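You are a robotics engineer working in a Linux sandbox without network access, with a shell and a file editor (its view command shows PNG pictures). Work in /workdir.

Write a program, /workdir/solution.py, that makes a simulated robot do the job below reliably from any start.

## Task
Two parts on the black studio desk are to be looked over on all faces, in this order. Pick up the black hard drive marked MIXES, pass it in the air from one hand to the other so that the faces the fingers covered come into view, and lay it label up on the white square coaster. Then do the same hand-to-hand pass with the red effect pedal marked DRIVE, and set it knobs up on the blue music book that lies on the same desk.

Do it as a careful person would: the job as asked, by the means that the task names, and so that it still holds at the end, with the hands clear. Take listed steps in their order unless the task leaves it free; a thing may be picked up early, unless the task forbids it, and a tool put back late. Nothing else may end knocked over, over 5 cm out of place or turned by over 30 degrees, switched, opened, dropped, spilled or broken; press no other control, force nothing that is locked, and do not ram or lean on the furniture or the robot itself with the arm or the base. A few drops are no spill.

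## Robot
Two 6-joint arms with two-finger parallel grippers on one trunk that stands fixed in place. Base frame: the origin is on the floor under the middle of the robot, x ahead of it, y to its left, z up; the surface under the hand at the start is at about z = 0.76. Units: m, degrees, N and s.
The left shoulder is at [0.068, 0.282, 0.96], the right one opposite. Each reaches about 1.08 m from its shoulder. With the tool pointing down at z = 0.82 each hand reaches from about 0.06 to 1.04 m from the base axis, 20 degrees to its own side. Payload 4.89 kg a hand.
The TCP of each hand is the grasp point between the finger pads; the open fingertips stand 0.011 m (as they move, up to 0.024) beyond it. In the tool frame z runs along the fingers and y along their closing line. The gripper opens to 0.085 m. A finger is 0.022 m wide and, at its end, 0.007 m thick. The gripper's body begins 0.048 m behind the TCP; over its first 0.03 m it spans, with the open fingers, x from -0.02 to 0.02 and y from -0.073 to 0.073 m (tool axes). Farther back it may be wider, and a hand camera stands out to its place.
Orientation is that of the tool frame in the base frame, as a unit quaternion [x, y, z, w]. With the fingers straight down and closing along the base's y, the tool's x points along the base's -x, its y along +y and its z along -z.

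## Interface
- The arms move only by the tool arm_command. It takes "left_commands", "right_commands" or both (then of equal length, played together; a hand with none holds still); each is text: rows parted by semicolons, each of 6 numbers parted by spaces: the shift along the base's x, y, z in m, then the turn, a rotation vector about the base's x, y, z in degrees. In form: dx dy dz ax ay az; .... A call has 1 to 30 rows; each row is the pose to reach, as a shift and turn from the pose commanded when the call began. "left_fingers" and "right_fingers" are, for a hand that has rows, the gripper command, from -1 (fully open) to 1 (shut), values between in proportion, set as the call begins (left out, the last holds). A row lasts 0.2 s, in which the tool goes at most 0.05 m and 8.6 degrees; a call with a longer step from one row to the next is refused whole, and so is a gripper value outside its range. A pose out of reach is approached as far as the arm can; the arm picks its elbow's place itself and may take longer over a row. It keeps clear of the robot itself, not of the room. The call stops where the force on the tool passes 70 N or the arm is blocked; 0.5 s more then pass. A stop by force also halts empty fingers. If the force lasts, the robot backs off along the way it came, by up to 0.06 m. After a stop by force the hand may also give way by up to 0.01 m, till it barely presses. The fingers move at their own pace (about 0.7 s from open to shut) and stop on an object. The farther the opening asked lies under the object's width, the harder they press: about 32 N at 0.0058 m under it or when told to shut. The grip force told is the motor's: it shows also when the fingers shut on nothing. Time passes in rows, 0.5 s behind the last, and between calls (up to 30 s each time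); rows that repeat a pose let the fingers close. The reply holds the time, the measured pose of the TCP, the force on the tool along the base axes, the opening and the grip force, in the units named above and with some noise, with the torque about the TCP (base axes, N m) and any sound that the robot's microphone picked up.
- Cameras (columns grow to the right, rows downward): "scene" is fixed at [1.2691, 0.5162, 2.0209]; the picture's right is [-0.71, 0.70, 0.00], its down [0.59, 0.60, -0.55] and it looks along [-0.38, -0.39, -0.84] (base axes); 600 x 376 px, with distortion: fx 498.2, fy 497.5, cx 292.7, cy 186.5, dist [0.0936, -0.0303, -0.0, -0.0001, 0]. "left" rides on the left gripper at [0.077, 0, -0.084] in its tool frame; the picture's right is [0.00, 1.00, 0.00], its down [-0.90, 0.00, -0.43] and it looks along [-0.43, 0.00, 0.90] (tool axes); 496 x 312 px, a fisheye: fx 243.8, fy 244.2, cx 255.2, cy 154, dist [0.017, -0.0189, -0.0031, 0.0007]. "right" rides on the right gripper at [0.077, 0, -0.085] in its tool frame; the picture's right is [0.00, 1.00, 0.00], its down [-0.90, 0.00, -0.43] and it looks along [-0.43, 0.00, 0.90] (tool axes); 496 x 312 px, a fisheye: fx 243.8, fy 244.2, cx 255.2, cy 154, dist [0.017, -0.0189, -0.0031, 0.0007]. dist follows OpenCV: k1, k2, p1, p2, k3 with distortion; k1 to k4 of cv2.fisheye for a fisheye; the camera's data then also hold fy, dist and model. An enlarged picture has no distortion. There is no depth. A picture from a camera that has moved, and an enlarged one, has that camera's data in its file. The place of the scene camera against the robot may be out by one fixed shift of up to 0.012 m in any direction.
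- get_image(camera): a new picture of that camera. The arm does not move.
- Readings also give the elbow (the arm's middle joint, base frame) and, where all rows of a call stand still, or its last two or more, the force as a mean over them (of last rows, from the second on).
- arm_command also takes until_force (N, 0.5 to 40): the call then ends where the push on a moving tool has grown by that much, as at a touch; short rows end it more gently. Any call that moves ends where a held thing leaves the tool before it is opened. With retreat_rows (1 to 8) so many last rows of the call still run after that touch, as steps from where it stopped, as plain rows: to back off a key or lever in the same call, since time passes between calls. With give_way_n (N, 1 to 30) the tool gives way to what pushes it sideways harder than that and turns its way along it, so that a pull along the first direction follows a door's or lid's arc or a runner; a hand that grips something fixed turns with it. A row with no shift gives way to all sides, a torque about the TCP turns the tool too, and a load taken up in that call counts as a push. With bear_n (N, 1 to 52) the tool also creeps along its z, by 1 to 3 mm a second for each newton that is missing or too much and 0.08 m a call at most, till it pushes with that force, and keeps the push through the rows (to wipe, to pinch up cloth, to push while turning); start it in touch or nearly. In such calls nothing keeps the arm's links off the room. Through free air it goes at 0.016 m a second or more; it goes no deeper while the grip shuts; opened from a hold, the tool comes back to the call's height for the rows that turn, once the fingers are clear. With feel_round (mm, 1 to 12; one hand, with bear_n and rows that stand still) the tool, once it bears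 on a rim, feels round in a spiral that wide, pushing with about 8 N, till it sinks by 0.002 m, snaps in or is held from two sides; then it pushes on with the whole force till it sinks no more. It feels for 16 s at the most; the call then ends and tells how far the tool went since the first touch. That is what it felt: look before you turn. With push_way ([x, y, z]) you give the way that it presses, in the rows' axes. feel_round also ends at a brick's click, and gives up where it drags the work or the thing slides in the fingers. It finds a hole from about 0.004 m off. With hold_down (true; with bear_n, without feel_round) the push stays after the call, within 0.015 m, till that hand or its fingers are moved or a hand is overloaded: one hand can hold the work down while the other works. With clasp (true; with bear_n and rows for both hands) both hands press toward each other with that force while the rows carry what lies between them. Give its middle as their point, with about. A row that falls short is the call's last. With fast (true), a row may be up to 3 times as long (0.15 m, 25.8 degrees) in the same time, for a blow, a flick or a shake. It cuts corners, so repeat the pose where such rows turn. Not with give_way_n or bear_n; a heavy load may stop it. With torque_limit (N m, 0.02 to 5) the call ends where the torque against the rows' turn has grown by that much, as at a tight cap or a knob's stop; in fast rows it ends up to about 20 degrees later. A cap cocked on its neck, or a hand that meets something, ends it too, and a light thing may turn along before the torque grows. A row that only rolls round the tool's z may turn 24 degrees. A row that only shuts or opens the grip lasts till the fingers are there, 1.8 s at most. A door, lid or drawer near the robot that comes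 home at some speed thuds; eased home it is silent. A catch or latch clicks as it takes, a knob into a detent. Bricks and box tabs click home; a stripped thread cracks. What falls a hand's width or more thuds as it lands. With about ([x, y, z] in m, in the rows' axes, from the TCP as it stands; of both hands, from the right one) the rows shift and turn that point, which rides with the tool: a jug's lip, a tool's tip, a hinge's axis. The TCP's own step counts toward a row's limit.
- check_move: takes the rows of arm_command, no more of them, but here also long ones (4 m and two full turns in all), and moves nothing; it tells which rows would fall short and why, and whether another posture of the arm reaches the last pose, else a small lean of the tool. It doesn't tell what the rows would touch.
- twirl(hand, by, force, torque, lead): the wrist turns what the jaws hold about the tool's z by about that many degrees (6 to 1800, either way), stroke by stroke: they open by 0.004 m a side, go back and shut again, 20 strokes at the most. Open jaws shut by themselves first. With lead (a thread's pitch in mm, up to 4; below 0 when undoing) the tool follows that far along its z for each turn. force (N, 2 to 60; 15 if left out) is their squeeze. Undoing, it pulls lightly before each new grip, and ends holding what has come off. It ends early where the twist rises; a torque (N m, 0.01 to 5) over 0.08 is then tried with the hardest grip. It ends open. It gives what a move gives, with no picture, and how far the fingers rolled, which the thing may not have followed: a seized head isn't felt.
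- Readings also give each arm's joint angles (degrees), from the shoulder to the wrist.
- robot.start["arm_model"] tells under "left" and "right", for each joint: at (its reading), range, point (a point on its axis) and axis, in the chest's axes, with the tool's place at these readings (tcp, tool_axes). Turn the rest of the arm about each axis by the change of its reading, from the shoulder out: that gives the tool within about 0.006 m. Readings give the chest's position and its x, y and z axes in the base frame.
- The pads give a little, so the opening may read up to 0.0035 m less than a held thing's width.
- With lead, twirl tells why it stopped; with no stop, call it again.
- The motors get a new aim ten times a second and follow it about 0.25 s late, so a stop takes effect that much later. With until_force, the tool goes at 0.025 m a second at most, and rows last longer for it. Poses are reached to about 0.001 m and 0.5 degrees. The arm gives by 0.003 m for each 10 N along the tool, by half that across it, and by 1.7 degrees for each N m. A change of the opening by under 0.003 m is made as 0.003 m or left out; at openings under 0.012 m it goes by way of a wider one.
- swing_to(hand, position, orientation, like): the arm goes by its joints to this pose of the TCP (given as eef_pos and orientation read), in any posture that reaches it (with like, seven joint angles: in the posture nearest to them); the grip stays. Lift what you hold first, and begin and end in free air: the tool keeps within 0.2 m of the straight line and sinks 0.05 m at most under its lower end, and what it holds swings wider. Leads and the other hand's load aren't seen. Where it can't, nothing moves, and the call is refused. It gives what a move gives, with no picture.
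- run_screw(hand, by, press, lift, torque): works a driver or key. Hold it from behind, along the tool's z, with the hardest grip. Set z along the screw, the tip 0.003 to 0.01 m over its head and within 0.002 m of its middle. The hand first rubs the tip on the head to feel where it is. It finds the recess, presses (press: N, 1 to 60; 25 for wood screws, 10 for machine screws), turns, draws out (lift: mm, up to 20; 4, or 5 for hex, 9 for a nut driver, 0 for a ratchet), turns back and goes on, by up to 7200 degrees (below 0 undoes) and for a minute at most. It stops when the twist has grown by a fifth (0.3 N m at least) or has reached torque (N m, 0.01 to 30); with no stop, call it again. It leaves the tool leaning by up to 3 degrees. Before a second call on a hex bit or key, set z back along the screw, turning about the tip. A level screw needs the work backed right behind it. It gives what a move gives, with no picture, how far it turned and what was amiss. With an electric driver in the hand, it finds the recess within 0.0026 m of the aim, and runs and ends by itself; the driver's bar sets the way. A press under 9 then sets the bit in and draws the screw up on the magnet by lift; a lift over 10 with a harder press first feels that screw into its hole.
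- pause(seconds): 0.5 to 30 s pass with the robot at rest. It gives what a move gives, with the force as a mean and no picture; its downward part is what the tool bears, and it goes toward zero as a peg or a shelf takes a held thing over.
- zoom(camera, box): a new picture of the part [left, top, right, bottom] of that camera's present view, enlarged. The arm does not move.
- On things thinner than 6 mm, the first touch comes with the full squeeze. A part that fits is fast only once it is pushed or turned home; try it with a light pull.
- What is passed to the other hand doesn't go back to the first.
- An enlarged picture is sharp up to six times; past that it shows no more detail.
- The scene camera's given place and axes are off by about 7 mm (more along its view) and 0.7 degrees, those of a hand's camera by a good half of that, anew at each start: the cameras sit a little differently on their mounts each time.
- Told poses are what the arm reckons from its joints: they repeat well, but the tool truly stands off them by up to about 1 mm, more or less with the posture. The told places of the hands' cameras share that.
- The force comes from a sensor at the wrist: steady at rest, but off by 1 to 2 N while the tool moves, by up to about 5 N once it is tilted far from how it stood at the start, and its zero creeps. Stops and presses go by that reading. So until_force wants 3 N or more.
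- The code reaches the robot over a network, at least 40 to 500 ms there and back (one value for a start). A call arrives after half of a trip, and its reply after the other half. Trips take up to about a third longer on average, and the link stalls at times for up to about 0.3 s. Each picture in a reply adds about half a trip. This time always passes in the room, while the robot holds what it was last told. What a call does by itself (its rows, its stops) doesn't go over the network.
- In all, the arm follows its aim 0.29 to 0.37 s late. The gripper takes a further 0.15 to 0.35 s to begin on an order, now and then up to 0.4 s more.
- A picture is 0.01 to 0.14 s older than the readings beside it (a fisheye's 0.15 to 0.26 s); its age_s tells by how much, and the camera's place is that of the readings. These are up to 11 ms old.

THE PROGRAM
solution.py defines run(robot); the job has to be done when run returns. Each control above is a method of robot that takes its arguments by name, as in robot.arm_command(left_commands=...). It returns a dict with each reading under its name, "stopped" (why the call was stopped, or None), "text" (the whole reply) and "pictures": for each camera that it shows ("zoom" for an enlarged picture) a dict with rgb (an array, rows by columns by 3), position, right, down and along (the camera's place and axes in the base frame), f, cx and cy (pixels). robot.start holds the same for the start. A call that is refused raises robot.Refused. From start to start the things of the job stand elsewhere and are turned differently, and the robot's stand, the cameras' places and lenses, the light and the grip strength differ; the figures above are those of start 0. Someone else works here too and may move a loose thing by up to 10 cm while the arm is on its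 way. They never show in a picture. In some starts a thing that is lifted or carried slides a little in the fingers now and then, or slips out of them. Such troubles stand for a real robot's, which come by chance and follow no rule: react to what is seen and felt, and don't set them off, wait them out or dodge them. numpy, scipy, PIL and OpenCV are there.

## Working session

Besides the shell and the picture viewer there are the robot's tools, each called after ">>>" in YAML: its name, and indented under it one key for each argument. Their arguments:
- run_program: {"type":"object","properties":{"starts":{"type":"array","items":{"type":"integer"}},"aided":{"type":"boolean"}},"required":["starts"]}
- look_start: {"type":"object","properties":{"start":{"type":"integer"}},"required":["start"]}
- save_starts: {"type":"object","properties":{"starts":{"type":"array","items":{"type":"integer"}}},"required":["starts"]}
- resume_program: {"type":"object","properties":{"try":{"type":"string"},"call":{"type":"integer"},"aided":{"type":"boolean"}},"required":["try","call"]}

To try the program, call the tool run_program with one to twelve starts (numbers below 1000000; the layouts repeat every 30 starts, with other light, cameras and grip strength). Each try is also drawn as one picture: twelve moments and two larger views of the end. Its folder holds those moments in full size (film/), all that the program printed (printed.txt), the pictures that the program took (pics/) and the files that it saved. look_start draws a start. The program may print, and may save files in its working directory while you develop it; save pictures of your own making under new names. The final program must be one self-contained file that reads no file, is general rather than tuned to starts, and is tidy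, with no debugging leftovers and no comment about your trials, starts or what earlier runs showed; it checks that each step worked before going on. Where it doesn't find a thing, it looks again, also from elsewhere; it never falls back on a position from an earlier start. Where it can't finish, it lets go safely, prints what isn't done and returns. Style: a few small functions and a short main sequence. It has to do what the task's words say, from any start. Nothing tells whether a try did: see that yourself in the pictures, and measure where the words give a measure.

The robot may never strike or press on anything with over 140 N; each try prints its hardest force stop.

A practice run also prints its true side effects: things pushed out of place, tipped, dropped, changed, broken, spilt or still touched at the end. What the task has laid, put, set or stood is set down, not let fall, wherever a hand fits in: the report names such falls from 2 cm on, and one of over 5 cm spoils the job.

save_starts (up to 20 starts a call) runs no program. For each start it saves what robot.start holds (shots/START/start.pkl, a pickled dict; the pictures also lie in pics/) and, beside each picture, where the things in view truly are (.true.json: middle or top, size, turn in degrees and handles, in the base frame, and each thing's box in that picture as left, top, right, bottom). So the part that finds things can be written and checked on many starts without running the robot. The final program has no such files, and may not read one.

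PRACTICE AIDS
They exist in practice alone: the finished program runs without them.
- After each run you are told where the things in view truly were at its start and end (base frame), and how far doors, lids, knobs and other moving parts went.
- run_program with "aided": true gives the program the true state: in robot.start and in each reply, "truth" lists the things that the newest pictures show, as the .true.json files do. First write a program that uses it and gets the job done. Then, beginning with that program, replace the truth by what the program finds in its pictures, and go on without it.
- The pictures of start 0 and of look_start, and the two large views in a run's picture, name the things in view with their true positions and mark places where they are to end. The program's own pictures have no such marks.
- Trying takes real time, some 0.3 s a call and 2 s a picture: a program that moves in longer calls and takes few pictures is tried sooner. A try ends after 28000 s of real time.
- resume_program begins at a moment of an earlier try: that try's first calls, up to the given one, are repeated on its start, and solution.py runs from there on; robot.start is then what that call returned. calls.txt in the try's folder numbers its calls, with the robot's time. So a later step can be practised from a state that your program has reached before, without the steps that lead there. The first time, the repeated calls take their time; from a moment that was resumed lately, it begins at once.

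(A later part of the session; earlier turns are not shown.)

```bash
cd /workdir/dev && cat p3_plan.py
```

```text
# ---------------------------------------------------------------- room and reach

FULL_OPENING = 0.0853
TILT = 32           # a part is passed and laid down tipped by this much about its length
PASS_GAP = 0.04
CARRY_GAP = 0.02    # parts are carried low, so that one that slips does not fall far
TRAVEL_GAP = 0.07
HOVER = shift(z=0.1)

# `grip` is the tool's frame in the part's. `side` is the long side (+1 or -1) from which the
# fingers hold top and bottom, or 0 when they come from above and hold the two long sides.
Hold = namedtuple('Hold', 'part grip side')


class Desk:
    """What is known to lie on the desk. Behind the front strip, gear is taken to stand everywhere."""

    def __init__(self, poses=(), edge=1.0):
        self.poses, self.edge = dict(poses), edge

    def form(self, thing):
        """The form in which the thing was last seen, or None."""
        return next((form for form in self.poses if form.name == thing.name), None)

    def note(self, thing, pose):
        """Replace what was known of a thing, keeping its frame the same way round."""
        before = self.poses.pop(self.form(thing), pose)
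        self.poses[thing] = pose @ turn(z=180 * (swing(yaw_of(pose), yaw_of(before)) > 90))

    def top(self, place):
        return shift(*self.poses[place][:3, 3]) @ shift(z=place.height)

    def heights(self, points, without=None):
        depth = points[:, 0] - self.edge
        gear = np.select([depth > 0.42, depth > 0.22], [0.6, 0.04])
        top = np.full(len(points), DESK)
        for thing, pose in self.poses.items():
            outside = (abs(carried(inv(pose), points)[:, :2]) - np.array(thing.size[:2]) / 2).max(1)
            gear[outside < 0.025] = 0
            if not without or thing.name != without.name:
                top[outside < 0.002] = np.maximum(top[outside < 0.002], pose[2, 3] + thing.height)
        return np.maximum(top, DESK + gear)

    def gap(self, pose, points, without=None):
        """The least height of the points, given in `pose`, over whatever lies under them."""
        points = carried(pose, points)
        return (points[:, 2] - self.heights(points, without)).min()

    def resting(self, thing, pose):
        """The pose, laid flat at the height of what bears the thing there: the desk, the coaster or the book."""
        under = [place.height for place, at in self.poses.items()
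                 if place in (COASTER, BOOK) and place.height < thing.height
                 and (abs((inv(at) @ pose)[:2, 3]) < np.array(place.size[:2]) / 2).all()]
        return shift(pose[0, 3], pose[1, 3], DESK + max(under, default=0)) @ turn(z=yaw_of(pose))


def hand_points(opening):
    """Points on the outside of the fingers, gripper, camera and wrist, in the tool's frame."""
    ends, half = np.array([-1, 1]), opening / 2
    return np.vstack([lattice(ends * 0.011, np.r_[ends * half, ends * (half + 0.007)], [fingertip(opening)]),
                      lattice(ends * 0.016, ends * (half + 0.018), [-0.022]),
                      lattice(ends * 0.022, [-half - 0.031, 0, half + 0.031], [-0.048, -0.078]),
                      lattice([0.06, 0.1], ends * 0.025, [-0.07, -0.11]),
                      lattice([-0.05, 0, 0.05], [-0.05, 0, 0.05], [-0.13, -0.19, -0.25])])


def part_points(part):
    return lattice(np.linspace(-0.5, 0.5, 5), np.linspace(-0.5, 0.5, 3), [0]) * part.size


def grip_width(hold):
    return hold.part.size[2 if hold.side else 1]


def approach_opening(part):
    return min(FULL_OPENING, part.size[1] + 0.014)


def strain(hand, poses):
    """How near tool poses take the arm to its limits: 0 at ease, infinite where it cannot go."""
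    side, poses = SIDE[hand], np.asarray(poses)
    across, along = poses[..., :3, 0], poses[..., :3, 2]
    wrist = poses[..., :3, 3] - 0.242 * along - shoulder(hand)[:3, 3]
    heading = (np.arctan2(wrist[..., 1], wrist[..., 0])
               + side * np.arcsin(np.minimum(1, 0.134 / norm(wrist[..., :2], axis=-1))))
    hinge = np.stack([-np.sin(heading), np.cos(heading), 0 * heading], -1)
    link = np.cross(along, hinge)
    link /= norm(link, axis=-1, keepdims=True)
    forearm_end = wrist - 0.1 * link + 0.134 * side * hinge
    reach = norm(forearm_end, axis=-1)
    bend = abs(np.degrees(np.arcsin((along * hinge).sum(-1))))
    roll = abs(np.degrees(np.arccos(np.clip(-(across * link).sum(-1), -1, 1))))
    possible = (reach < 0.808) & (bend < 68) & (roll < 165) & (forearm_end[..., 2] + shoulder(hand)[2, 3] > DESK + 0.09)
    stretch = 30 * np.maximum(0, reach - 0.76)
    sprawl = 25 * np.maximum(0, side * wrist[..., 1] - 0.18)    # tall gear stands toward the desk's ends
    return np.where(possible, stretch + sprawl + (roll / 150) ** 4 + (bend / 70) ** 4, np.inf)


def glide(start, end, step=0.04, long_way=False):
    """Even rows from one pose to another, turning about the vertical and tipping at once."""
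    quaternion = Rotation.from_matrix(end[:3, :3] @ start[:3, :3].T).as_quat(canonical=True)
    yaw = np.degrees(2 * np.arctan2(quaternion[2], quaternion[3]))
    yaw -= 360 * np.sign(yaw) * long_way
    tip, way = turn_between(start, turn(z=-yaw) @ end), end[:3, 3] - start[:3, 3]
    count = int(np.ceil(max(norm(way) / step, np.hypot(yaw, norm(tip)) / 7.5, 1)))
    return [frame((turn(z=yaw * f) @ turn(*tip * f) @ start)[:3, :3], start[:3, 3] + way * f)
            for f in np.arange(1, count + 1) / count]


def route(desk, hand, start, end, hold=None):
    """Rows that take a hand, and what it holds, over everything on the way; None if the arm can't."""
    points, gap, part = hand_points(FULL_OPENING), TRAVEL_GAP, None
    if hold:
        points = np.vstack([hand_points(grip_width(hold)), carried(inv(hold.grip), part_points(hold.part))])
        gap, part = CARRY_GAP, hold.part
    for long_way in (False, True):
        stops = [start] + glide(start, end, 0.035, long_way)
        lifts = np.pad([max(0, gap - desk.gap(pose, points, part)) for pose in stops], 1)
        stops = [start] + [shift(z=lifts[i:i + 3].max()) @ pose for i, pose in enumerate(stops)] + [end]
        if lifts.max() < 0.15 and strain(hand, stops[3:]).max() < np.inf:
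            legs = [(a, b) for a, b in zip(stops, stops[1:]) if not np.allclose(a, b, atol=5e-4)]
            return [row for a, b in legs for row in glide(a, b, 0.046)] or [end]
    return None


# ---------------------------------------------------------------- planning

Pass = namedtuple('Pass', 'giver first second meeting')
Push = namedtuple('Push', 'hand hold moves')
GIVING_OFFSET = 0.026


def side_holds(desk, hand, part, pose, offset=0):
    """(cost, hold, end) for the grips on the part's long sides, `offset` toward one end, that fit in."""
    _, width, thickness = part.size
    points = np.vstack([hand_points(width), hand_points(approach_opening(part))])
    for end, lean, flip in itertools.product((1, -1), (0, 15, 30, 45, 58)[bool(offset):], (0, 180)):
        slope = np.sin(np.radians(lean))
        grip = (shift(end * (offset - 0.008 * slope), 0, max(0.0025, thickness - 0.024) + 0.011 * slope)
                @ turn(y=180 + end * lean) @ turn(z=flip) @ shift(z=-fingertip(width)))
        lift = max(0, 0.002 - desk.gap(pose @ grip, points, part))
        grip = shift(z=lift) @ grip
        cost = strain(hand, [pose @ grip, HOVER @ pose @ grip]).max() + (lean / 40) ** 2 + 200 * lift
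        camera_on_top = grip[2, 0] > 0
        if cost < np.inf and lift < thickness / 3 and (lean <= 30 or camera_on_top):
            yield cost, Hold(part, grip, 0), end


def face_hold(part, end, side, flip):
    """The grip on top and bottom, from one long side and toward the end that the other hand leaves free."""
    _, width, thickness = part.size
    return Hold(part, shift(-end * 0.018, side * (width / 2 - 0.021 + fingertip(thickness)), thickness / 2)
                @ turn(x=90 * side) @ turn(z=flip), side)


def on_side(knobs):
    """The pedal's own frame in that of the tipped pedal, whose knobs point to the side +1 or -1."""
    return shift(0, -knobs * PEDAL.size[2] / 2, PEDAL.size[1] / 2) @ turn(x=-90 * knobs)


def tipping(part, side):
    """The turn that raises one long side of a part about the opposite bottom edge."""
    hinge = shift(y=-side * part.size[1] / 2)
    return hinge @ turn(x=side * TILT) @ inv(hinge)


def tool_at(pose, hold):
    """The tool's pose when the held part first touches down to come to lie in `pose`."""
    return pose @ tipping(hold.part, hold.side) @ hold.grip


def landings(desk, hand, hold, middle):
    """(cost, pose) for the ways in which the hand can set its part down on a spot."""
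    points = hand_points(grip_width(hold) + (0.04 if hold.side else 0.007))
    for yaw in range(0, 360, 10):
        pose = middle @ turn(z=yaw) @ shift(y=-0.004 * hold.side)    # the lower finger draws it back a little
        tool = tool_at(pose, hold)
        cost = strain(hand, [tool, shift(z=0.05) @ tool]).max() + 3 * max(0, 0.4 * abs(hold.side) - tool[0, 2])
        gap = min(desk.gap(tool, points, hold.part), desk.gap(pose, part_points(hold.part), hold.part))
        if cost < np.inf and gap > -0.002:
            yield cost, pose


def landing(desk, hand, start, hold, middle):
    """The best pose on a spot to which the hand can carry its part from `start`, or None."""
    yaw = yaw_of(start @ inv(hold.grip))
    options = ((cost + swing(yaw_of(pose), yaw) / 120, pose) for cost, pose in landings(desk, hand, hold, middle))
    for _, pose in best_first(options):
        if route(desk, hand, start, shift(z=CARRY_GAP) @ tool_at(pose, hold), hold):
            return pose
    return None


def meeting_spots(desk, part, pose):
    """(cost, yaw, flat pose) for places on the free desk over which a part can change hands."""
    for y, yaw in itertools.product(np.arange(-0.25, 0.26, 0.05), range(0, 360, 15)):
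        spot = shift(desk.edge + 0.125, y, DESK) @ turn(z=yaw)
        crowding = sum(max(0, 0.075 + norm(thing.size[:2]) / 2 - apart(spot, at)) * (10 + 400 * thing.height)
                       for thing, at in desk.poses.items() if thing is not part)
        yield crowding + 3 * apart(spot, pose) + 20 * y ** 2 + swing(yaw, yaw_of(pose)) / 90, yaw, spot


def pass_options(desk, part, pose, place, first_hand):
    """(cost, plan) for the choices of hands, grips and meeting place that both arms can reach."""
    spot_costs, yaws, spots = map(np.array, zip(*meeting_spots(desk, part, pose)))
    for giver, taker in OTHER.items():
        holds = list(side_holds(desk, giver, part, pose, GIVING_OFFSET))
        role_cost = 25 * max(0, apart(desk.poses[place], shoulder(taker)) - 0.8) + 5 * (taker == first_hand)
        for end, side, flip in itertools.product((1, -1), (1, -1), (0, 180)):
            second = face_hold(part, end, side, flip)
            lay_costs = [cost + swing(yaws, yaw_of(lay)) / 120
                         for cost, lay in landings(desk, taker, second, desk.top(place))]
            meetings = shift(z=PASS_GAP) @ spots @ tipping(part, side)
            takes = meetings @ second.grip
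            costs = (spot_costs + role_cost + np.min(lay_costs, axis=0, initial=np.inf)
                     + strain(taker, takes) + strain(taker, takes @ shift(z=-0.1)))
            for hold_cost, first, _ in (option for option in holds if option[2] == end):
                gives = meetings @ first.grip
                wrists_apart = SIDE[giver] * ((gives - takes) @ (0, 0, -0.24, 1))[:, 1]
                totals = hold_cost + costs + strain(giver, gives) + 15 * np.maximum(0, 0.28 - wrists_apart)
                for i in np.flatnonzero((totals < np.inf) & (wrists_apart > 0.12)):
                    yield totals[i], Pass(giver, first, second, meetings[i])


def plan_pass(desk, part, pose, place, first_hand=None):
    """The easiest pass whose ways are all free, with its cost; (inf, None) if there is none."""
    for cost, plan in best_first(pass_options(desk, part, pose, place, first_hand))[:60]:
        giver, first, second, meeting = plan
        lift = max(0, 0.03 - desk.gap(meeting, part_points(part), part),
                   0.015 - desk.gap(meeting @ first.grip, hand_points(FULL_OPENING), part),
                   0.015 - desk.gap(meeting @ second.grip, hand_points(part.size[2] + 0.04), part))
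        meeting = shift(z=lift) @ meeting
        if (lift < 0.01 and route(desk, giver, pose @ first.grip, meeting @ first.grip, first)
                and landing(desk, OTHER[giver], meeting @ second.grip, second, desk.top(place)) is not None):
            return cost, plan._replace(meeting=meeting)
    return np.inf, None


def slides(room, part, edge):
    """(cost, moves) for the ways to turn a part where it lies and then slide it sideways over free desk."""
    start, points = room.poses[part], part_points(part) * 1.1

    def free(pose):
        return room.gap(pose, points, part) > -0.001 and pose[0, 3] >= min(edge + 0.05, start[0, 3])

    for yaw, way in itertools.product((0, 25, -25, 50, -50, 75, -75), (1, -1)):
        cost, moves = abs(yaw) / 25, glide(np.eye(4), turn(z=yaw))
        if yaw and not all(free(start @ move) for move in moves):
            continue
        while len(moves) < 25 and free(start @ (move := moves[-1] @ shift(y=0.02 * way))):
            cost, moves = cost + 0.1 + 10 * max(0, (start @ move)[0, 3] - edge - 0.16), moves + [move]
            yield cost, moves


def plan_push(desk, part, receiver, offset):
    """The push by either hand after which `receiver` takes the part most easily; None if none helps."""
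    start, points = desk.poses[part], hand_points(approach_opening(part))
    room = Desk(desk.poses, max(desk.edge, start[0, 3] - 0.13))    # as far back as the part lies, there is room

    def trouble(pose):
        return min([10 + 20 * apart(pose, shoulder(receiver))]
                   + [cost for cost, _, _ in side_holds(desk, receiver, part, pose, offset)])

    holds = best_first((cost, hand, hold) for hand in SIDE for cost, hold, _ in side_holds(desk, hand, part, start))
    options = [(cost + trouble(start @ moves[-1]), moves) for cost, moves in slides(room, part, desk.edge)]
    for _, moves in best_first([(trouble(start) - 0.5, None)] + options):
        for _, hand, hold in holds if moves else ():
            tools = list(start @ np.array(moves) @ hold.grip)
            if (strain(hand, tools + [HOVER @ tools[-1]]).max() < np.inf
                    and all(room.gap(tool, points, part) > 0.001 for tool in tools)):
                return Push(hand, hold, moves)
        if not moves:
            return None
```

```bash
cd /workdir/dev && cat p4_act.py && cat p5_dev.py
```

```text
# ---------------------------------------------------------------- the robot

class Setback(Exception):
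    """A step did not work out; the hands are cleared and the job goes on from what is seen."""
    patience = 4


class Slip(Setback):
    """A part is no longer between the fingers."""
    patience = 12


def upright(x, y, z, yaw=0):
    """A tool pose with the fingers straight down."""
    return shift(x, y, z) @ turn(z=yaw) @ turn(y=180)


def parking(hand):
    return upright(0.43, 0.46 * SIDE[hand], 1.02)


def lookout(hand, x, y, yaw=0):
    """A pose high over a spot on the desk, or as near to it as the arm gets at ease."""
    base = shoulder(hand)[:2, 3]
    way = np.array([x - 0.03, y]) - base
    return upright(*base + way * min(1, 0.8 / norm(way)), 1.03, yaw)


def rows_text(start, rows):
    numbers = ([*row[:3, 3] - start[:3, 3], *turn_between(start, row)] for row in rows)
    return ';'.join(' '.join(f'{number:.5f}' for number in row) for row in numbers)


class Cell:
    """The robot with its latest readings, what it holds and what it knows of the desk."""

    def __init__(self, robot):
        self.robot, self.readings = robot, robot.start
        self.desk = Desk()
        self.mounts = {hand: np.eye(4) for hand in SIDE}
        self.holds, self.first_hands = {}, {}

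    def pose(self, hand):
        return tool_pose(self.readings, hand)

    def opening(self, hand):
        return self.readings[hand + '_gripper_width']

    def play(self, paths, openings=None, **limits):
        """Run the hands along their rows together. Tells why they were stopped, or None."""
        orders = {hand + '_fingers': float(np.clip(1 - 2 * opening / FULL_OPENING, -1, 1))
                  for hand, opening in (openings or {}).items()}
        count = max(map(len, paths.values()))
        for first in range(0, count, 30):
            for hand, path in paths.items():
                rows = (path + path[-1:] * count)[first:min(first + 30, count)]
                orders[hand + '_commands'] = rows_text(self.pose(hand), rows)
            self.readings = self.robot.arm_command(**orders, **limits)
            if self.readings['stopped']:
                break
        return self.readings['stopped']

    def move(self, paths, openings=None):
        """Move through free air and make sure of arriving with whatever is held."""
        stopped = self.play({hand: path + path[-1:] for hand, path in paths.items()}, openings)
        self.check_holds()
        for hand, path in paths.items():
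            pose, goal = self.pose(hand), path[-1]
            if stopped or norm(pose[:3, 3] - goal[:3, 3]) > 0.008 or norm(turn_between(pose, goal)) > 4:
                raise Setback(f'the {hand} hand did not arrive')

    def way(self, hand, end, start=None):
        path = route(self.desk, hand, self.pose(hand) if start is None else start, end, self.holds.get(hand))
        if path is None:
            raise Setback(f'there is no way for the {hand} hand')
        return path

    def travel(self, ends, openings=None):
        self.move({hand: self.way(hand, end) for hand, end in ends.items()}, openings)

    def go_alone(self, hand, end, opening):
        """Take one hand to a pose while the other keeps out of the way."""
        self.travel({OTHER[hand]: parking(OTHER[hand]), hand: end}, {hand: opening})

    def creep(self, hand, path, force=8):
        """Go slowly until the path's end or a touch. Tells how far short the hand stopped."""
        self.play({hand: path}, until_force=force)
        self.check_holds()
        return norm(self.pose(hand)[:3, 3] - path[-1][:3, 3])

    def line(self, hand, end, step=0.006):
        return glide(self.pose(hand), end, step)

    def set_fingers(self, hand, opening):
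        self.play({hand: [self.pose(hand)]}, {hand: opening})

    def grip(self, hand, hold):
        self.set_fingers(hand, grip_width(hold) - 0.015)
        self.holds[hand] = hold
        self.check_holds()
        self.first_hands.setdefault(hold.part, hand)

    def release(self, hand, opening):
        del self.holds[hand]
        self.set_fingers(hand, opening)

    def check_holds(self):
        felt_leaving = 'left the tool' in (self.readings['stopped'] or '') and len(self.holds) == 1
        for hand, hold in self.holds.items():
            if felt_leaving or abs(self.opening(hand) - grip_width(hold)) > 0.006:
                del self.holds[hand]
                self.desk.note(hold.part, self.desk.resting(hold.part, self.pose(hand) @ inv(hold.grip)))
                raise Slip(f'the {hold.part.name} is not in the {hand} hand')

    def views(self, *hands):
        self.readings = self.robot.pause(seconds=0.5)
        self.check_holds()
        return [view_of(hand, self.robot.get_image(camera=hand)['pictures'][hand], self.mounts[hand], self.readings)
                for hand in hands]

    def look(self, hand, things=THINGS):
        """Note where a new picture shows the things, and tell which it shows."""
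        (view,), seen = self.views(hand), set()
        for thing in things:
            sightings = [sighting for form in FORMS.get(thing, [thing]) if (sighting := sight(form, view, self.desk))]
            if sightings:
                best = max(sightings, key=lambda sighting: sighting.share)
                self.desk.note(best.thing, best.pose)
                seen |= {thing, best.thing}
        return seen


# ---------------------------------------------------------------- steps

def nearer_hand(pose):
    return 'left' if pose[1, 3] > 0 else 'right'


def survey(cell):
    """Look at the desk from several sides to find the things, the desk's edge and the cameras' seats."""
    start = cell.robot.start
    views = [view_of(hand, picture, np.eye(4), start) for hand, picture in start['pictures'].items() if hand in SIDE]
    for yaw, x in ((0, 0.78), (65, 0.72), (-65, 0.72)):
        cell.travel({'left': lookout('left', x, 0.2, yaw), 'right': lookout('right', x, -0.3, yaw)})
        views += cell.views(*SIDE)
    sightings = [sighting for view in views for thing in THINGS if (sighting := sight(thing, view, cell.desk))]
    if {sighting.view.hand for sighting in sightings} != set(SIDE):
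        raise Setback('a hand camera shows none of the things')
    cell.mounts, poses = calibrate(sightings)
    views = [view._replace(camera=view.camera @ cell.mounts[view.hand]) for view in views]
    cell.desk = Desk(poses, front_edge(views, poses.values()))
    return True


def find(cell, *things):
    """Look for things where they were last seen, and then all along the desk."""
    desk, seen = cell.desk, set()
    for thing in things:
        spots = [desk.poses[desk.form(thing)]] if desk.form(thing) else []
        spots = [(spot, yaw) for spot in spots for yaw in (0, 50, -50)]
        spots += [(shift(desk.edge + depth, y), 0) for depth in (0.12, 0.24) for y in (0.35, 0.1, -0.15, -0.45)]
        while thing not in seen:
            if not spots:
                raise Setback(f'the {thing.name} is not to be seen')
            spot, yaw = spots.pop(0)
            hand = nearer_hand(spot)
            cell.go_alone(hand, lookout(hand, *spot[:2, 3], yaw), FULL_OPENING)
            seen |= cell.look(hand)


def still_there(cell, hand, part):
    """Look at the part under the hand and tell whether it shows; a setback if it shows elsewhere."""
    before, seen = cell.desk.poses[part], cell.look(hand)
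    pose = cell.desk.poses.get(part)
    if pose is None or apart(pose, before) > 0.015 or swing(yaw_of(pose), yaw_of(before)) > 8:
        raise Setback(f'the {part.name} has moved')
    return part in seen


def lower(cell, hand, hold, height):
    """Centre the open fingers over the part and bring them gently down to a height over their grip."""
    part = hold.part
    goal = cell.desk.poses[part] @ hold.grip
    if cell.desk.gap(goal, hand_points(approach_opening(part)), part) < 0:
        raise Setback(f'there is no room for the fingers at the {part.name}')
    above = shift(z=cell.pose(hand)[2, 3] - goal[2, 3]) @ goal
    if cell.creep(hand, cell.line(hand, above) + [above] + glide(above, shift(z=height) @ goal, 0.005)) > 0.004:
        raise Setback(f'the fingers met something on the way down to the {part.name}')


def straddle(cell, hand, hold):
    """Put the open fingers round a part, looking again on the way down."""
    part = hold.part
    hover = HOVER @ cell.desk.poses[part] @ hold.grip
    cell.travel({hand: hover}, {hand: approach_opening(part)})
    still_there(cell, hand, part)
    lower(cell, hand, hold, part.height + 0.01)
    if not still_there(cell, hand, part):
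        cell.move({hand: cell.line(hand, hover, 0.02)})
        if not still_there(cell, hand, part):
            raise Setback(f'the {part.name} is not under the hand')
    lower(cell, hand, hold, 0)


def push_closer(cell, push):
    """Slide a part along between open fingers, without taking hold of it."""
    hand, hold, moves = push
    cell.travel({OTHER[hand]: parking(OTHER[hand])})
    straddle(cell, hand, hold)
    cell.creep(hand, [cell.desk.poses[hold.part] @ move @ hold.grip for move in moves], force=15)
    cell.desk.note(hold.part, cell.desk.resting(hold.part, cell.pose(hand) @ inv(hold.grip)))
    cell.move({hand: cell.line(hand, HOVER @ cell.pose(hand), 0.02)})


def pick_and_pass(cell, plan):
    """Pick the part up by its long sides and let the other hand take it by top and bottom."""
    giver, first, second, meeting = plan
    taker, take = OTHER[giver], meeting @ second.grip
    waiting = frame(take[:3, :3], parking(taker)[:3, 3] + (0.06, 0, -0.05))
    cell.travel({giver: parking(giver), taker: waiting}, {taker: grip_width(second) + 0.04})
    straddle(cell, giver, first)
    cell.grip(giver, first)
    carry = cell.way(giver, meeting @ first.grip)
    approach = cell.way(taker, take @ shift(z=-0.1)) + glide(take @ shift(z=-0.1), take @ shift(z=-0.035), 0.025)
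    cell.move({giver: carry, taker: [cell.pose(taker)] * max(0, len(carry) + 5 - len(approach)) + approach})
    if cell.creep(taker, cell.line(taker, cell.pose(giver) @ inv(first.grip) @ second.grip), force=6) > 0.008:
        raise Setback(f'the {taker} hand met the {first.part.name} on its way in')
    cell.grip(taker, second)
    cell.release(giver, approach_opening(first.part))
    cell.check_holds()


def hand_over(cell, part, place):
    """Pass the part and tell which hand has it; None if it first had to be pushed within easy reach."""
    desk, first_hand = cell.desk, cell.first_hands.get(part)
    pose = desk.poses[part]
    cost, plan = plan_pass(desk, part, pose, place, first_hand)
    push = cost > 4 and plan_push(desk, part, first_hand or OTHER[nearer_hand(desk.poses[place])], GIVING_OFFSET)
    if push and plan_pass(desk, part, pose @ push.moves[-1], place, first_hand)[0] + 2 <= cost:
        push_closer(cell, push)
        return None
    if plan is None:
        raise Setback(f'no pass of the {part.name} is within reach')
    pick_and_pass(cell, plan)
    return OTHER[plan.giver]


def knob_side(cell, hand):
    """To which side the knobs of the tipped pedal point, from a slanting look at its nearer face."""
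    pose = cell.desk.poses[TIPPED_PEDAL]
    near = np.sign((inv(pose) @ shoulder(hand))[1, 3])
    cell.go_alone(hand, lookout(hand, *(pose @ shift(y=0.1 * near))[:2, 3], yaw_of(pose) - 90 * near), FULL_OPENING)
    sighting = sight(TIPPED_PEDAL, *cell.views(hand), cell.desk)
    if not sighting or swing(yaw_of(sighting.pose), yaw_of(pose)) > 20:
        raise Setback('the tipped pedal is no longer where it was')
    return near if lettered(sighting.view, sighting.pose @ on_side(near)) else -near


def pick_again(cell, hand, part, middle):
    """Take up a part that has slipped or lies askew, so that it can be set down upright on a spot.

    Tells whether the hand has it, or the part first had to be pushed within reach."""
    desk, form = cell.desk, cell.desk.form(part)
    knobs = knob_side(cell, hand) if form is TIPPED_PEDAL else 0
    for _, hold, _ in best_first(side_holds(desk, hand, form, desk.poses[form])):
        held = Hold(part, inv(on_side(knobs)) @ hold.grip, -knobs) if knobs else hold
        if landing(desk, hand, desk.poses[form] @ hold.grip, held, middle) is not None:
            cell.travel({OTHER[hand]: parking(OTHER[hand])})
            straddle(cell, hand, hold)
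            cell.grip(hand, held)
            return True
    push = plan_push(desk, form, hand, 0)
    if not push:
        raise Setback(f'the {hand} hand cannot take up the {part.name}')
    push_closer(cell, push)
    return False


def carry_to(cell, hand, place):
    """Bring the held part over its place while the other hand leaves; tells the pose to set it down in."""
    desk, hold, other = cell.desk, cell.holds[hand], OTHER[hand]
    leave = cell.line(other, cell.pose(other) @ shift(z=-0.07 * (cell.pose(other)[2, 3] < DESK + 0.15)), 0.025)
    wait, leave = [cell.pose(hand)] * (len(leave) + 1), leave + cell.way(other, parking(other), leave[-1])
    for _ in range(3):
        middle = desk.top(place)
        pose = landing(desk, hand, cell.pose(hand), hold, middle)
        if pose is None:
            raise Setback(f'the {hand} hand cannot reach the {place.name}')
        cell.move({other: leave, hand: wait + cell.way(hand, shift(z=CARRY_GAP) @ tool_at(pose, hold))})
        cell.look(hand, [place])
        if apart(desk.top(place), middle) < 0.006:
            return pose
        wait, leave = [], leave[-1:]
    raise Setback(f'the {place.name} does not stay in one place')


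def set_down(cell, hand, pose):
    """Lower the held part until it touches, let it settle flat and draw the hand away."""
    hold = cell.holds[hand]
    beyond = shift(z=-0.01) @ tool_at(pose, hold)
    if cell.creep(hand, cell.line(hand, beyond, 0.002), force=4) > 0.018:
        cell.creep(hand, cell.line(hand, beyond, 0.002), force=6)    # an early touch has to be felt twice
    cell.desk.note(hold.part, pose)
    if hold.side:
        cell.release(hand, grip_width(hold) + 0.015)
        cell.set_fingers(hand, grip_width(hold) + 0.04)
        lowest = carried(cell.pose(hand), hand_points(cell.opening(hand)))[:, 2].min()
        low = shift(z=pose[2, 3] + 0.002 - lowest) @ cell.pose(hand)
        out = shift(*0.03 * hold.side * pose[:3, 1]) @ low
        back = out @ shift(z=-0.04)
        cell.move({hand: cell.line(hand, low, 0.003) + glide(low, out, 0.004) + glide(out, back, 0.015)})
    else:
        cell.release(hand, approach_opening(hold.part))
    cell.move({hand: cell.line(hand, HOVER @ cell.pose(hand), 0.02)})


def put_back(cell, hand):
    """Set the held part down upright on what lies under it."""
    hold = cell.holds[hand]
    under = cell.desk.resting(hold.part, cell.pose(hand) @ inv(hold.grip))
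    pose = landing(cell.desk, hand, cell.pose(hand), hold, under)
    if pose is not None:
        cell.travel({hand: shift(z=CARRY_GAP) @ tool_at(pose, hold)})
    set_down(cell, hand, under if pose is None else pose)


def clear_hands(cell):
    """Draw empty hands back, set down what is still held, and park."""
    if len(cell.holds) == 2:
        taker = next(hand for hand, hold in cell.holds.items() if hold.side)
        cell.release(taker, cell.opening(taker) + 0.02)
    for hand in sorted(SIDE, key=lambda hand: hand in cell.holds):
        if hand in cell.holds:
            put_back(cell, hand)
        back = cell.pose(hand)
        if back[2, 3] < DESK + 0.15:
            cell.set_fingers(hand, cell.opening(hand) + 0.02)
            back = back @ shift(z=-0.06)
        cell.move({hand: cell.line(hand, back, 0.02) + cell.way(hand, parking(hand), back)})
    return True


class Job:
    """One part's way to its place, and how far it has got."""

    def __init__(self, part, place):
        self.part, self.place = part, place
        self.taker, self.laid, self.done = None, False, False

    def step(self, cell):
        """Look, then do the next thing that is missing. Tells whether nothing was."""
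        part, place, desk = self.part, self.place, cell.desk
        self.done = False
        find(cell, part, place)
        in_place = part in desk.poses and apart(desk.poses[part], desk.poses[place]) < 0.13 * place.size[1]
        self.laid = self.done = self.laid and in_place
        if not self.done and self.take(cell):
            set_down(cell, self.taker, carry_to(cell, self.taker, place))
            self.laid = True
        return self.done

    def take(self, cell):
        """Work toward having the part in its second hand, and tell whether it is there."""
        part, desk = self.part, cell.desk
        if self.taker:
            return pick_again(cell, self.taker, part, desk.top(self.place))
        if desk.form(part) is TIPPED_PEDAL:
            pose = desk.poses[TIPPED_PEDAL]
            hand = cell.first_hands.get(part, nearer_hand(pose))
            if pick_again(cell, hand, part, pose):
                put_back(cell, hand)
            return False
        self.taker = hand_over(cell, part, self.place)
        return bool(self.taker)


def persist(cell, step):
    """Repeat a step until it tells that it is done, clearing the hands after each setback."""
    upset, setbacks = False, Counter()
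    for _ in range(25):
        try:
            if upset:
                clear_hands(cell)
            upset = False
            if step(cell):
                return True
        except (Setback, cell.robot.Refused) as setback:
            print(f'Setback: {setback}.')
            upset = True
            setbacks[str(setback)] += 1
            if setbacks[str(setback)] >= getattr(setback, 'patience', Setback.patience):
                break
    return False


def run(robot):
    cell = Cell(robot)
    drive, pedal = Job(DRIVE, COASTER), Job(PEDAL, BOOK)
    for step in (survey, drive.step, pedal.step, drive.step):    # the drive gets a last look, to see that it stayed
        if not persist(cell, step):
            break
    persist(cell, clear_hands)
    for job in (drive, pedal):
        state = 'Done' if job.done else 'Not done'
        print(f'{state}: passing the {job.part.name} and setting it on the {job.place.name}.')


# ---- development only
import time as _time, traceback as _tb, inspect as _inspect
class _Spy:
    def __init__(s, robot):
        s._r = robot; s.start = robot.start; s.Refused = robot.Refused; s.n = 0; s.f = open('trace.txt', 'w')
    def __getattr__(s, name):
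        fn = getattr(s._r, name)
        def call(**kw):
            who = '>'.join(f.function for f in reversed(_inspect.stack(0)[1:]) if f.function in globals() and f.function not in ('run', '_run', 'persist') or f.function in ('creep', 'grip', 'release', 'look'))
            try:
                L = fn(**kw)
            except Exception as e:
                s.f.write('REFUSED %s %s %s\n' % (who, e, kw)); s.f.flush(); raise
            s.n += 1
            o = '%d %s ' % (s.n, who)
            if 'left_eef_pos' in L:
                o += 't=%.1f ' % L['clock']
                for h in SIDE:
                    if h + '_commands' in kw:
                        o += '| %s n=%d %s w=%.4f g=%.0f F=%s ' % (h[0], kw[h + '_commands'].count(';') + 1, np.round(L[h + '_eef_pos'], 4).tolist(), L[h + '_gripper_width'], L[h + '_grip_force'], np.round(L[h + '_wrist_force']).astype(int).tolist())
                if L['stopped']: o += 'STOP ' + L['stopped'][:90]
                x = [l for l in L['text'].split('\n') if l and not l.startswith(('left', 'right', 'chest', 'clock'))]
                if x and not L['stopped']: o += 'EXTRA ' + ' '.join(x)[:150]
            else:
                o += name + ' ' + str(kw)
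            for t in L.get('truth', []):
                if t['name'] in ('hard drive', 'effect pedal', 'blank coaster', 'music book'):
                    k = (t['centre'], t['yaw'], t['tilt'])
                    if _T.get(t['name']) != k: o += '\n      TRUE %s %s' % (t['name'], k)
                    _T[t['name']] = k
            s.f.write(o + '\n'); s.f.flush()
            return L
        return call
_T = {}
_run = run
def _note(name, fmt):
    g = globals()[name]
    def w(*a, **k):
        r = g(*a, **k)
        t = fmt(r, *a)
        if t: _S.f.write('   # %s\n' % t)
        return r
    globals()[name] = w
_note('sight', lambda r, th, v, d: r and 'saw %s %s %.4f %.4f z%.3f yaw %.1f share %.2f' % (th.name, v.hand[0], *r.pose[:3, 3], yaw_of(r.pose), r.share))
_note('front_edge', lambda r, *a: 'edge %.3f' % r)
_note('calibrate', lambda r, s: 'mounts %d %s' % (len(s), {h: (np.round(m[:3, 3] * 1000, 1).tolist(), np.round(turn_between(np.eye(4), m), 2).tolist()) for h, m in r[0].items()}))
_note('plan_pass', lambda r, d, part, pose, *a: 'plan at %s cost %.1f ' % (np.round(pose[:2, 3], 3), r[0]) + (r[1] and 'giver %s lean %.0f meet %s' % (r[1].giver, np.degrees(np.arccos(-r[1].first.grip[2, 2])), np.round(r[1].meeting[:3, 3], 3)) or ''))
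_note('plan_push', lambda r, *a: 'plan push %s' % (r and (r.hand, round(yaw_of(r.moves[-1])), np.round(r.moves[-1][:2, 3], 2)),))
_note('knob_side', lambda r, *a: 'plan knobs %d' % r)
def run(robot):
    global _S, print
    _S = _Spy(robot)
    _p = print
    def print(*a):
        _p('[%d]' % _S.n, *a); _S.f.write('!! %s\n' % ' '.join(map(str, a)))
    try:
        _run(_S)
    finally:
        _S.f.close()
```

```bash
cd /workdir/dev && ./build.sh && awk 'length>120{print FILENAME": "FNR}' p1_geo.py p2_vis.py p3_plan.py p4_act.py; cat t_form.py; cat ../sum.py; ls /workdir; ls /workdir/runs 2>/dev/null | tail -30
```

```text
1009 ../solution.py
import json,sys,glob,warnings
exec(open('p1_geo.py').read()+open('p2_vis.py').read()+open('p3_plan.py').read())
NOM=frame(np.column_stack([[0,1,0],[-0.902,0,-0.4318],[-0.4318,0,0.902]]),(0.077,0,-0.0845))
def load(f):
    p=json.load(open(f[:-4]+'.json')); p['rgb']=cv2.imread(f)[...,::-1]
    cam=frame(np.column_stack([p['right'],p['down'],p['along']]),p['position'])
    return View('left' if 'left' in f else 'right',p,cam,cam@inv(NOM),0.083)
if __name__=='__main__':
  for run in sys.argv[1:]:
    d=Desk(); print(run)
    for f in sorted(glob.glob(f'../runs/{run}/pics/*[tr].png'))[:34]:
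        v=load(f); o=f.split('/')[-1][:-4].ljust(10)
        for th in (PEDAL,TIPPED_PEDAL,DRIVE,BOOK,COASTER):
            s=sight(th,v,d)
            ok=s and apart(s.pose,v.camera)<1.4*(v.camera[2,3]-DESK)
            if ok:
                o+=' %s %.2f'%({PEDAL:'P',TIPPED_PEDAL:'T',DRIVE:'D',BOOK:'B',COASTER:'C'}[th],s.share)
                if th is PEDAL: o+='(L%.2f)'%lettering(v,s.pose)
                if th is TIPPED_PEDAL:
                    loc=(inv(s.pose)@v.camera)[:3,3]; n=np.sign(loc[1])
                    o+='(L%.2f a%.0f %.3f %.3f)'%(lettering(v,s.pose@shift(0,-n*0.018,0.033)@turn(x=-90*n)),np.degrees(np.arcsin(abs(loc[1])/norm(loc))),*s.pose[:2,3])
                if th is not TIPPED_PEDAL: d.poses[th]=s.pose
        print(o)
import sys,re,glob
for d in sorted(glob.glob('/workdir/runs/%s_start*'%sys.argv[1]),key=lambda d:int(d.split('start')[1])):
    L=open(d+'/trace.txt').read().split('\n'); print('==',d.split('/')[-1],end=' ')
    o=[]
    for i,l in enumerate(L):
        if l.startswith('   # edge'): o.append(l[5:])
        if 'plan at' in l: o.append(re.sub(r'.*cost (\S+) (giver (.)\w+ lean (\d+))?.*',r'c\1\3\4',l))
        if 'plan push' in l: o.append('push?')
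        if 'push_closer>creep' in l: o.append('PUSHED')
        if 'plan knobs' in l: o.append('TIPPED')
        if l.startswith('!! Set'): o.append('['+l[16:-1].replace('hard ','').replace('effect ','').replace(' is ',' ').replace(' the ',' ')+']')
        if 'REFUSED' in l: o.append('REFUSED')
        if 'set_down>creep' in l: o.append('set' if 'STOP' in l else 'set-NOTOUCH')
    print(' '.join(o))
__pycache__
dev
lsall.py
meas.py
mont.py
my
pics
pr.sh
proto1.py
rect.py
runs
sheet.py
shots
solution.py
start0
sum.py
006_start1
006_start10
006_start11
006_start3
006_start5
006_start6
006_start9
007_start10
008_start0
008_start1
008_start12
008_start13
008_start3
008_start6
009_start3
010_start3
011_start12
011_start13
011_start16
011_start29
012_start32
012_start34
012_start35
012_start37
012_start38
012_start39
012_start41
012_start44
012_start45
012_start47
```

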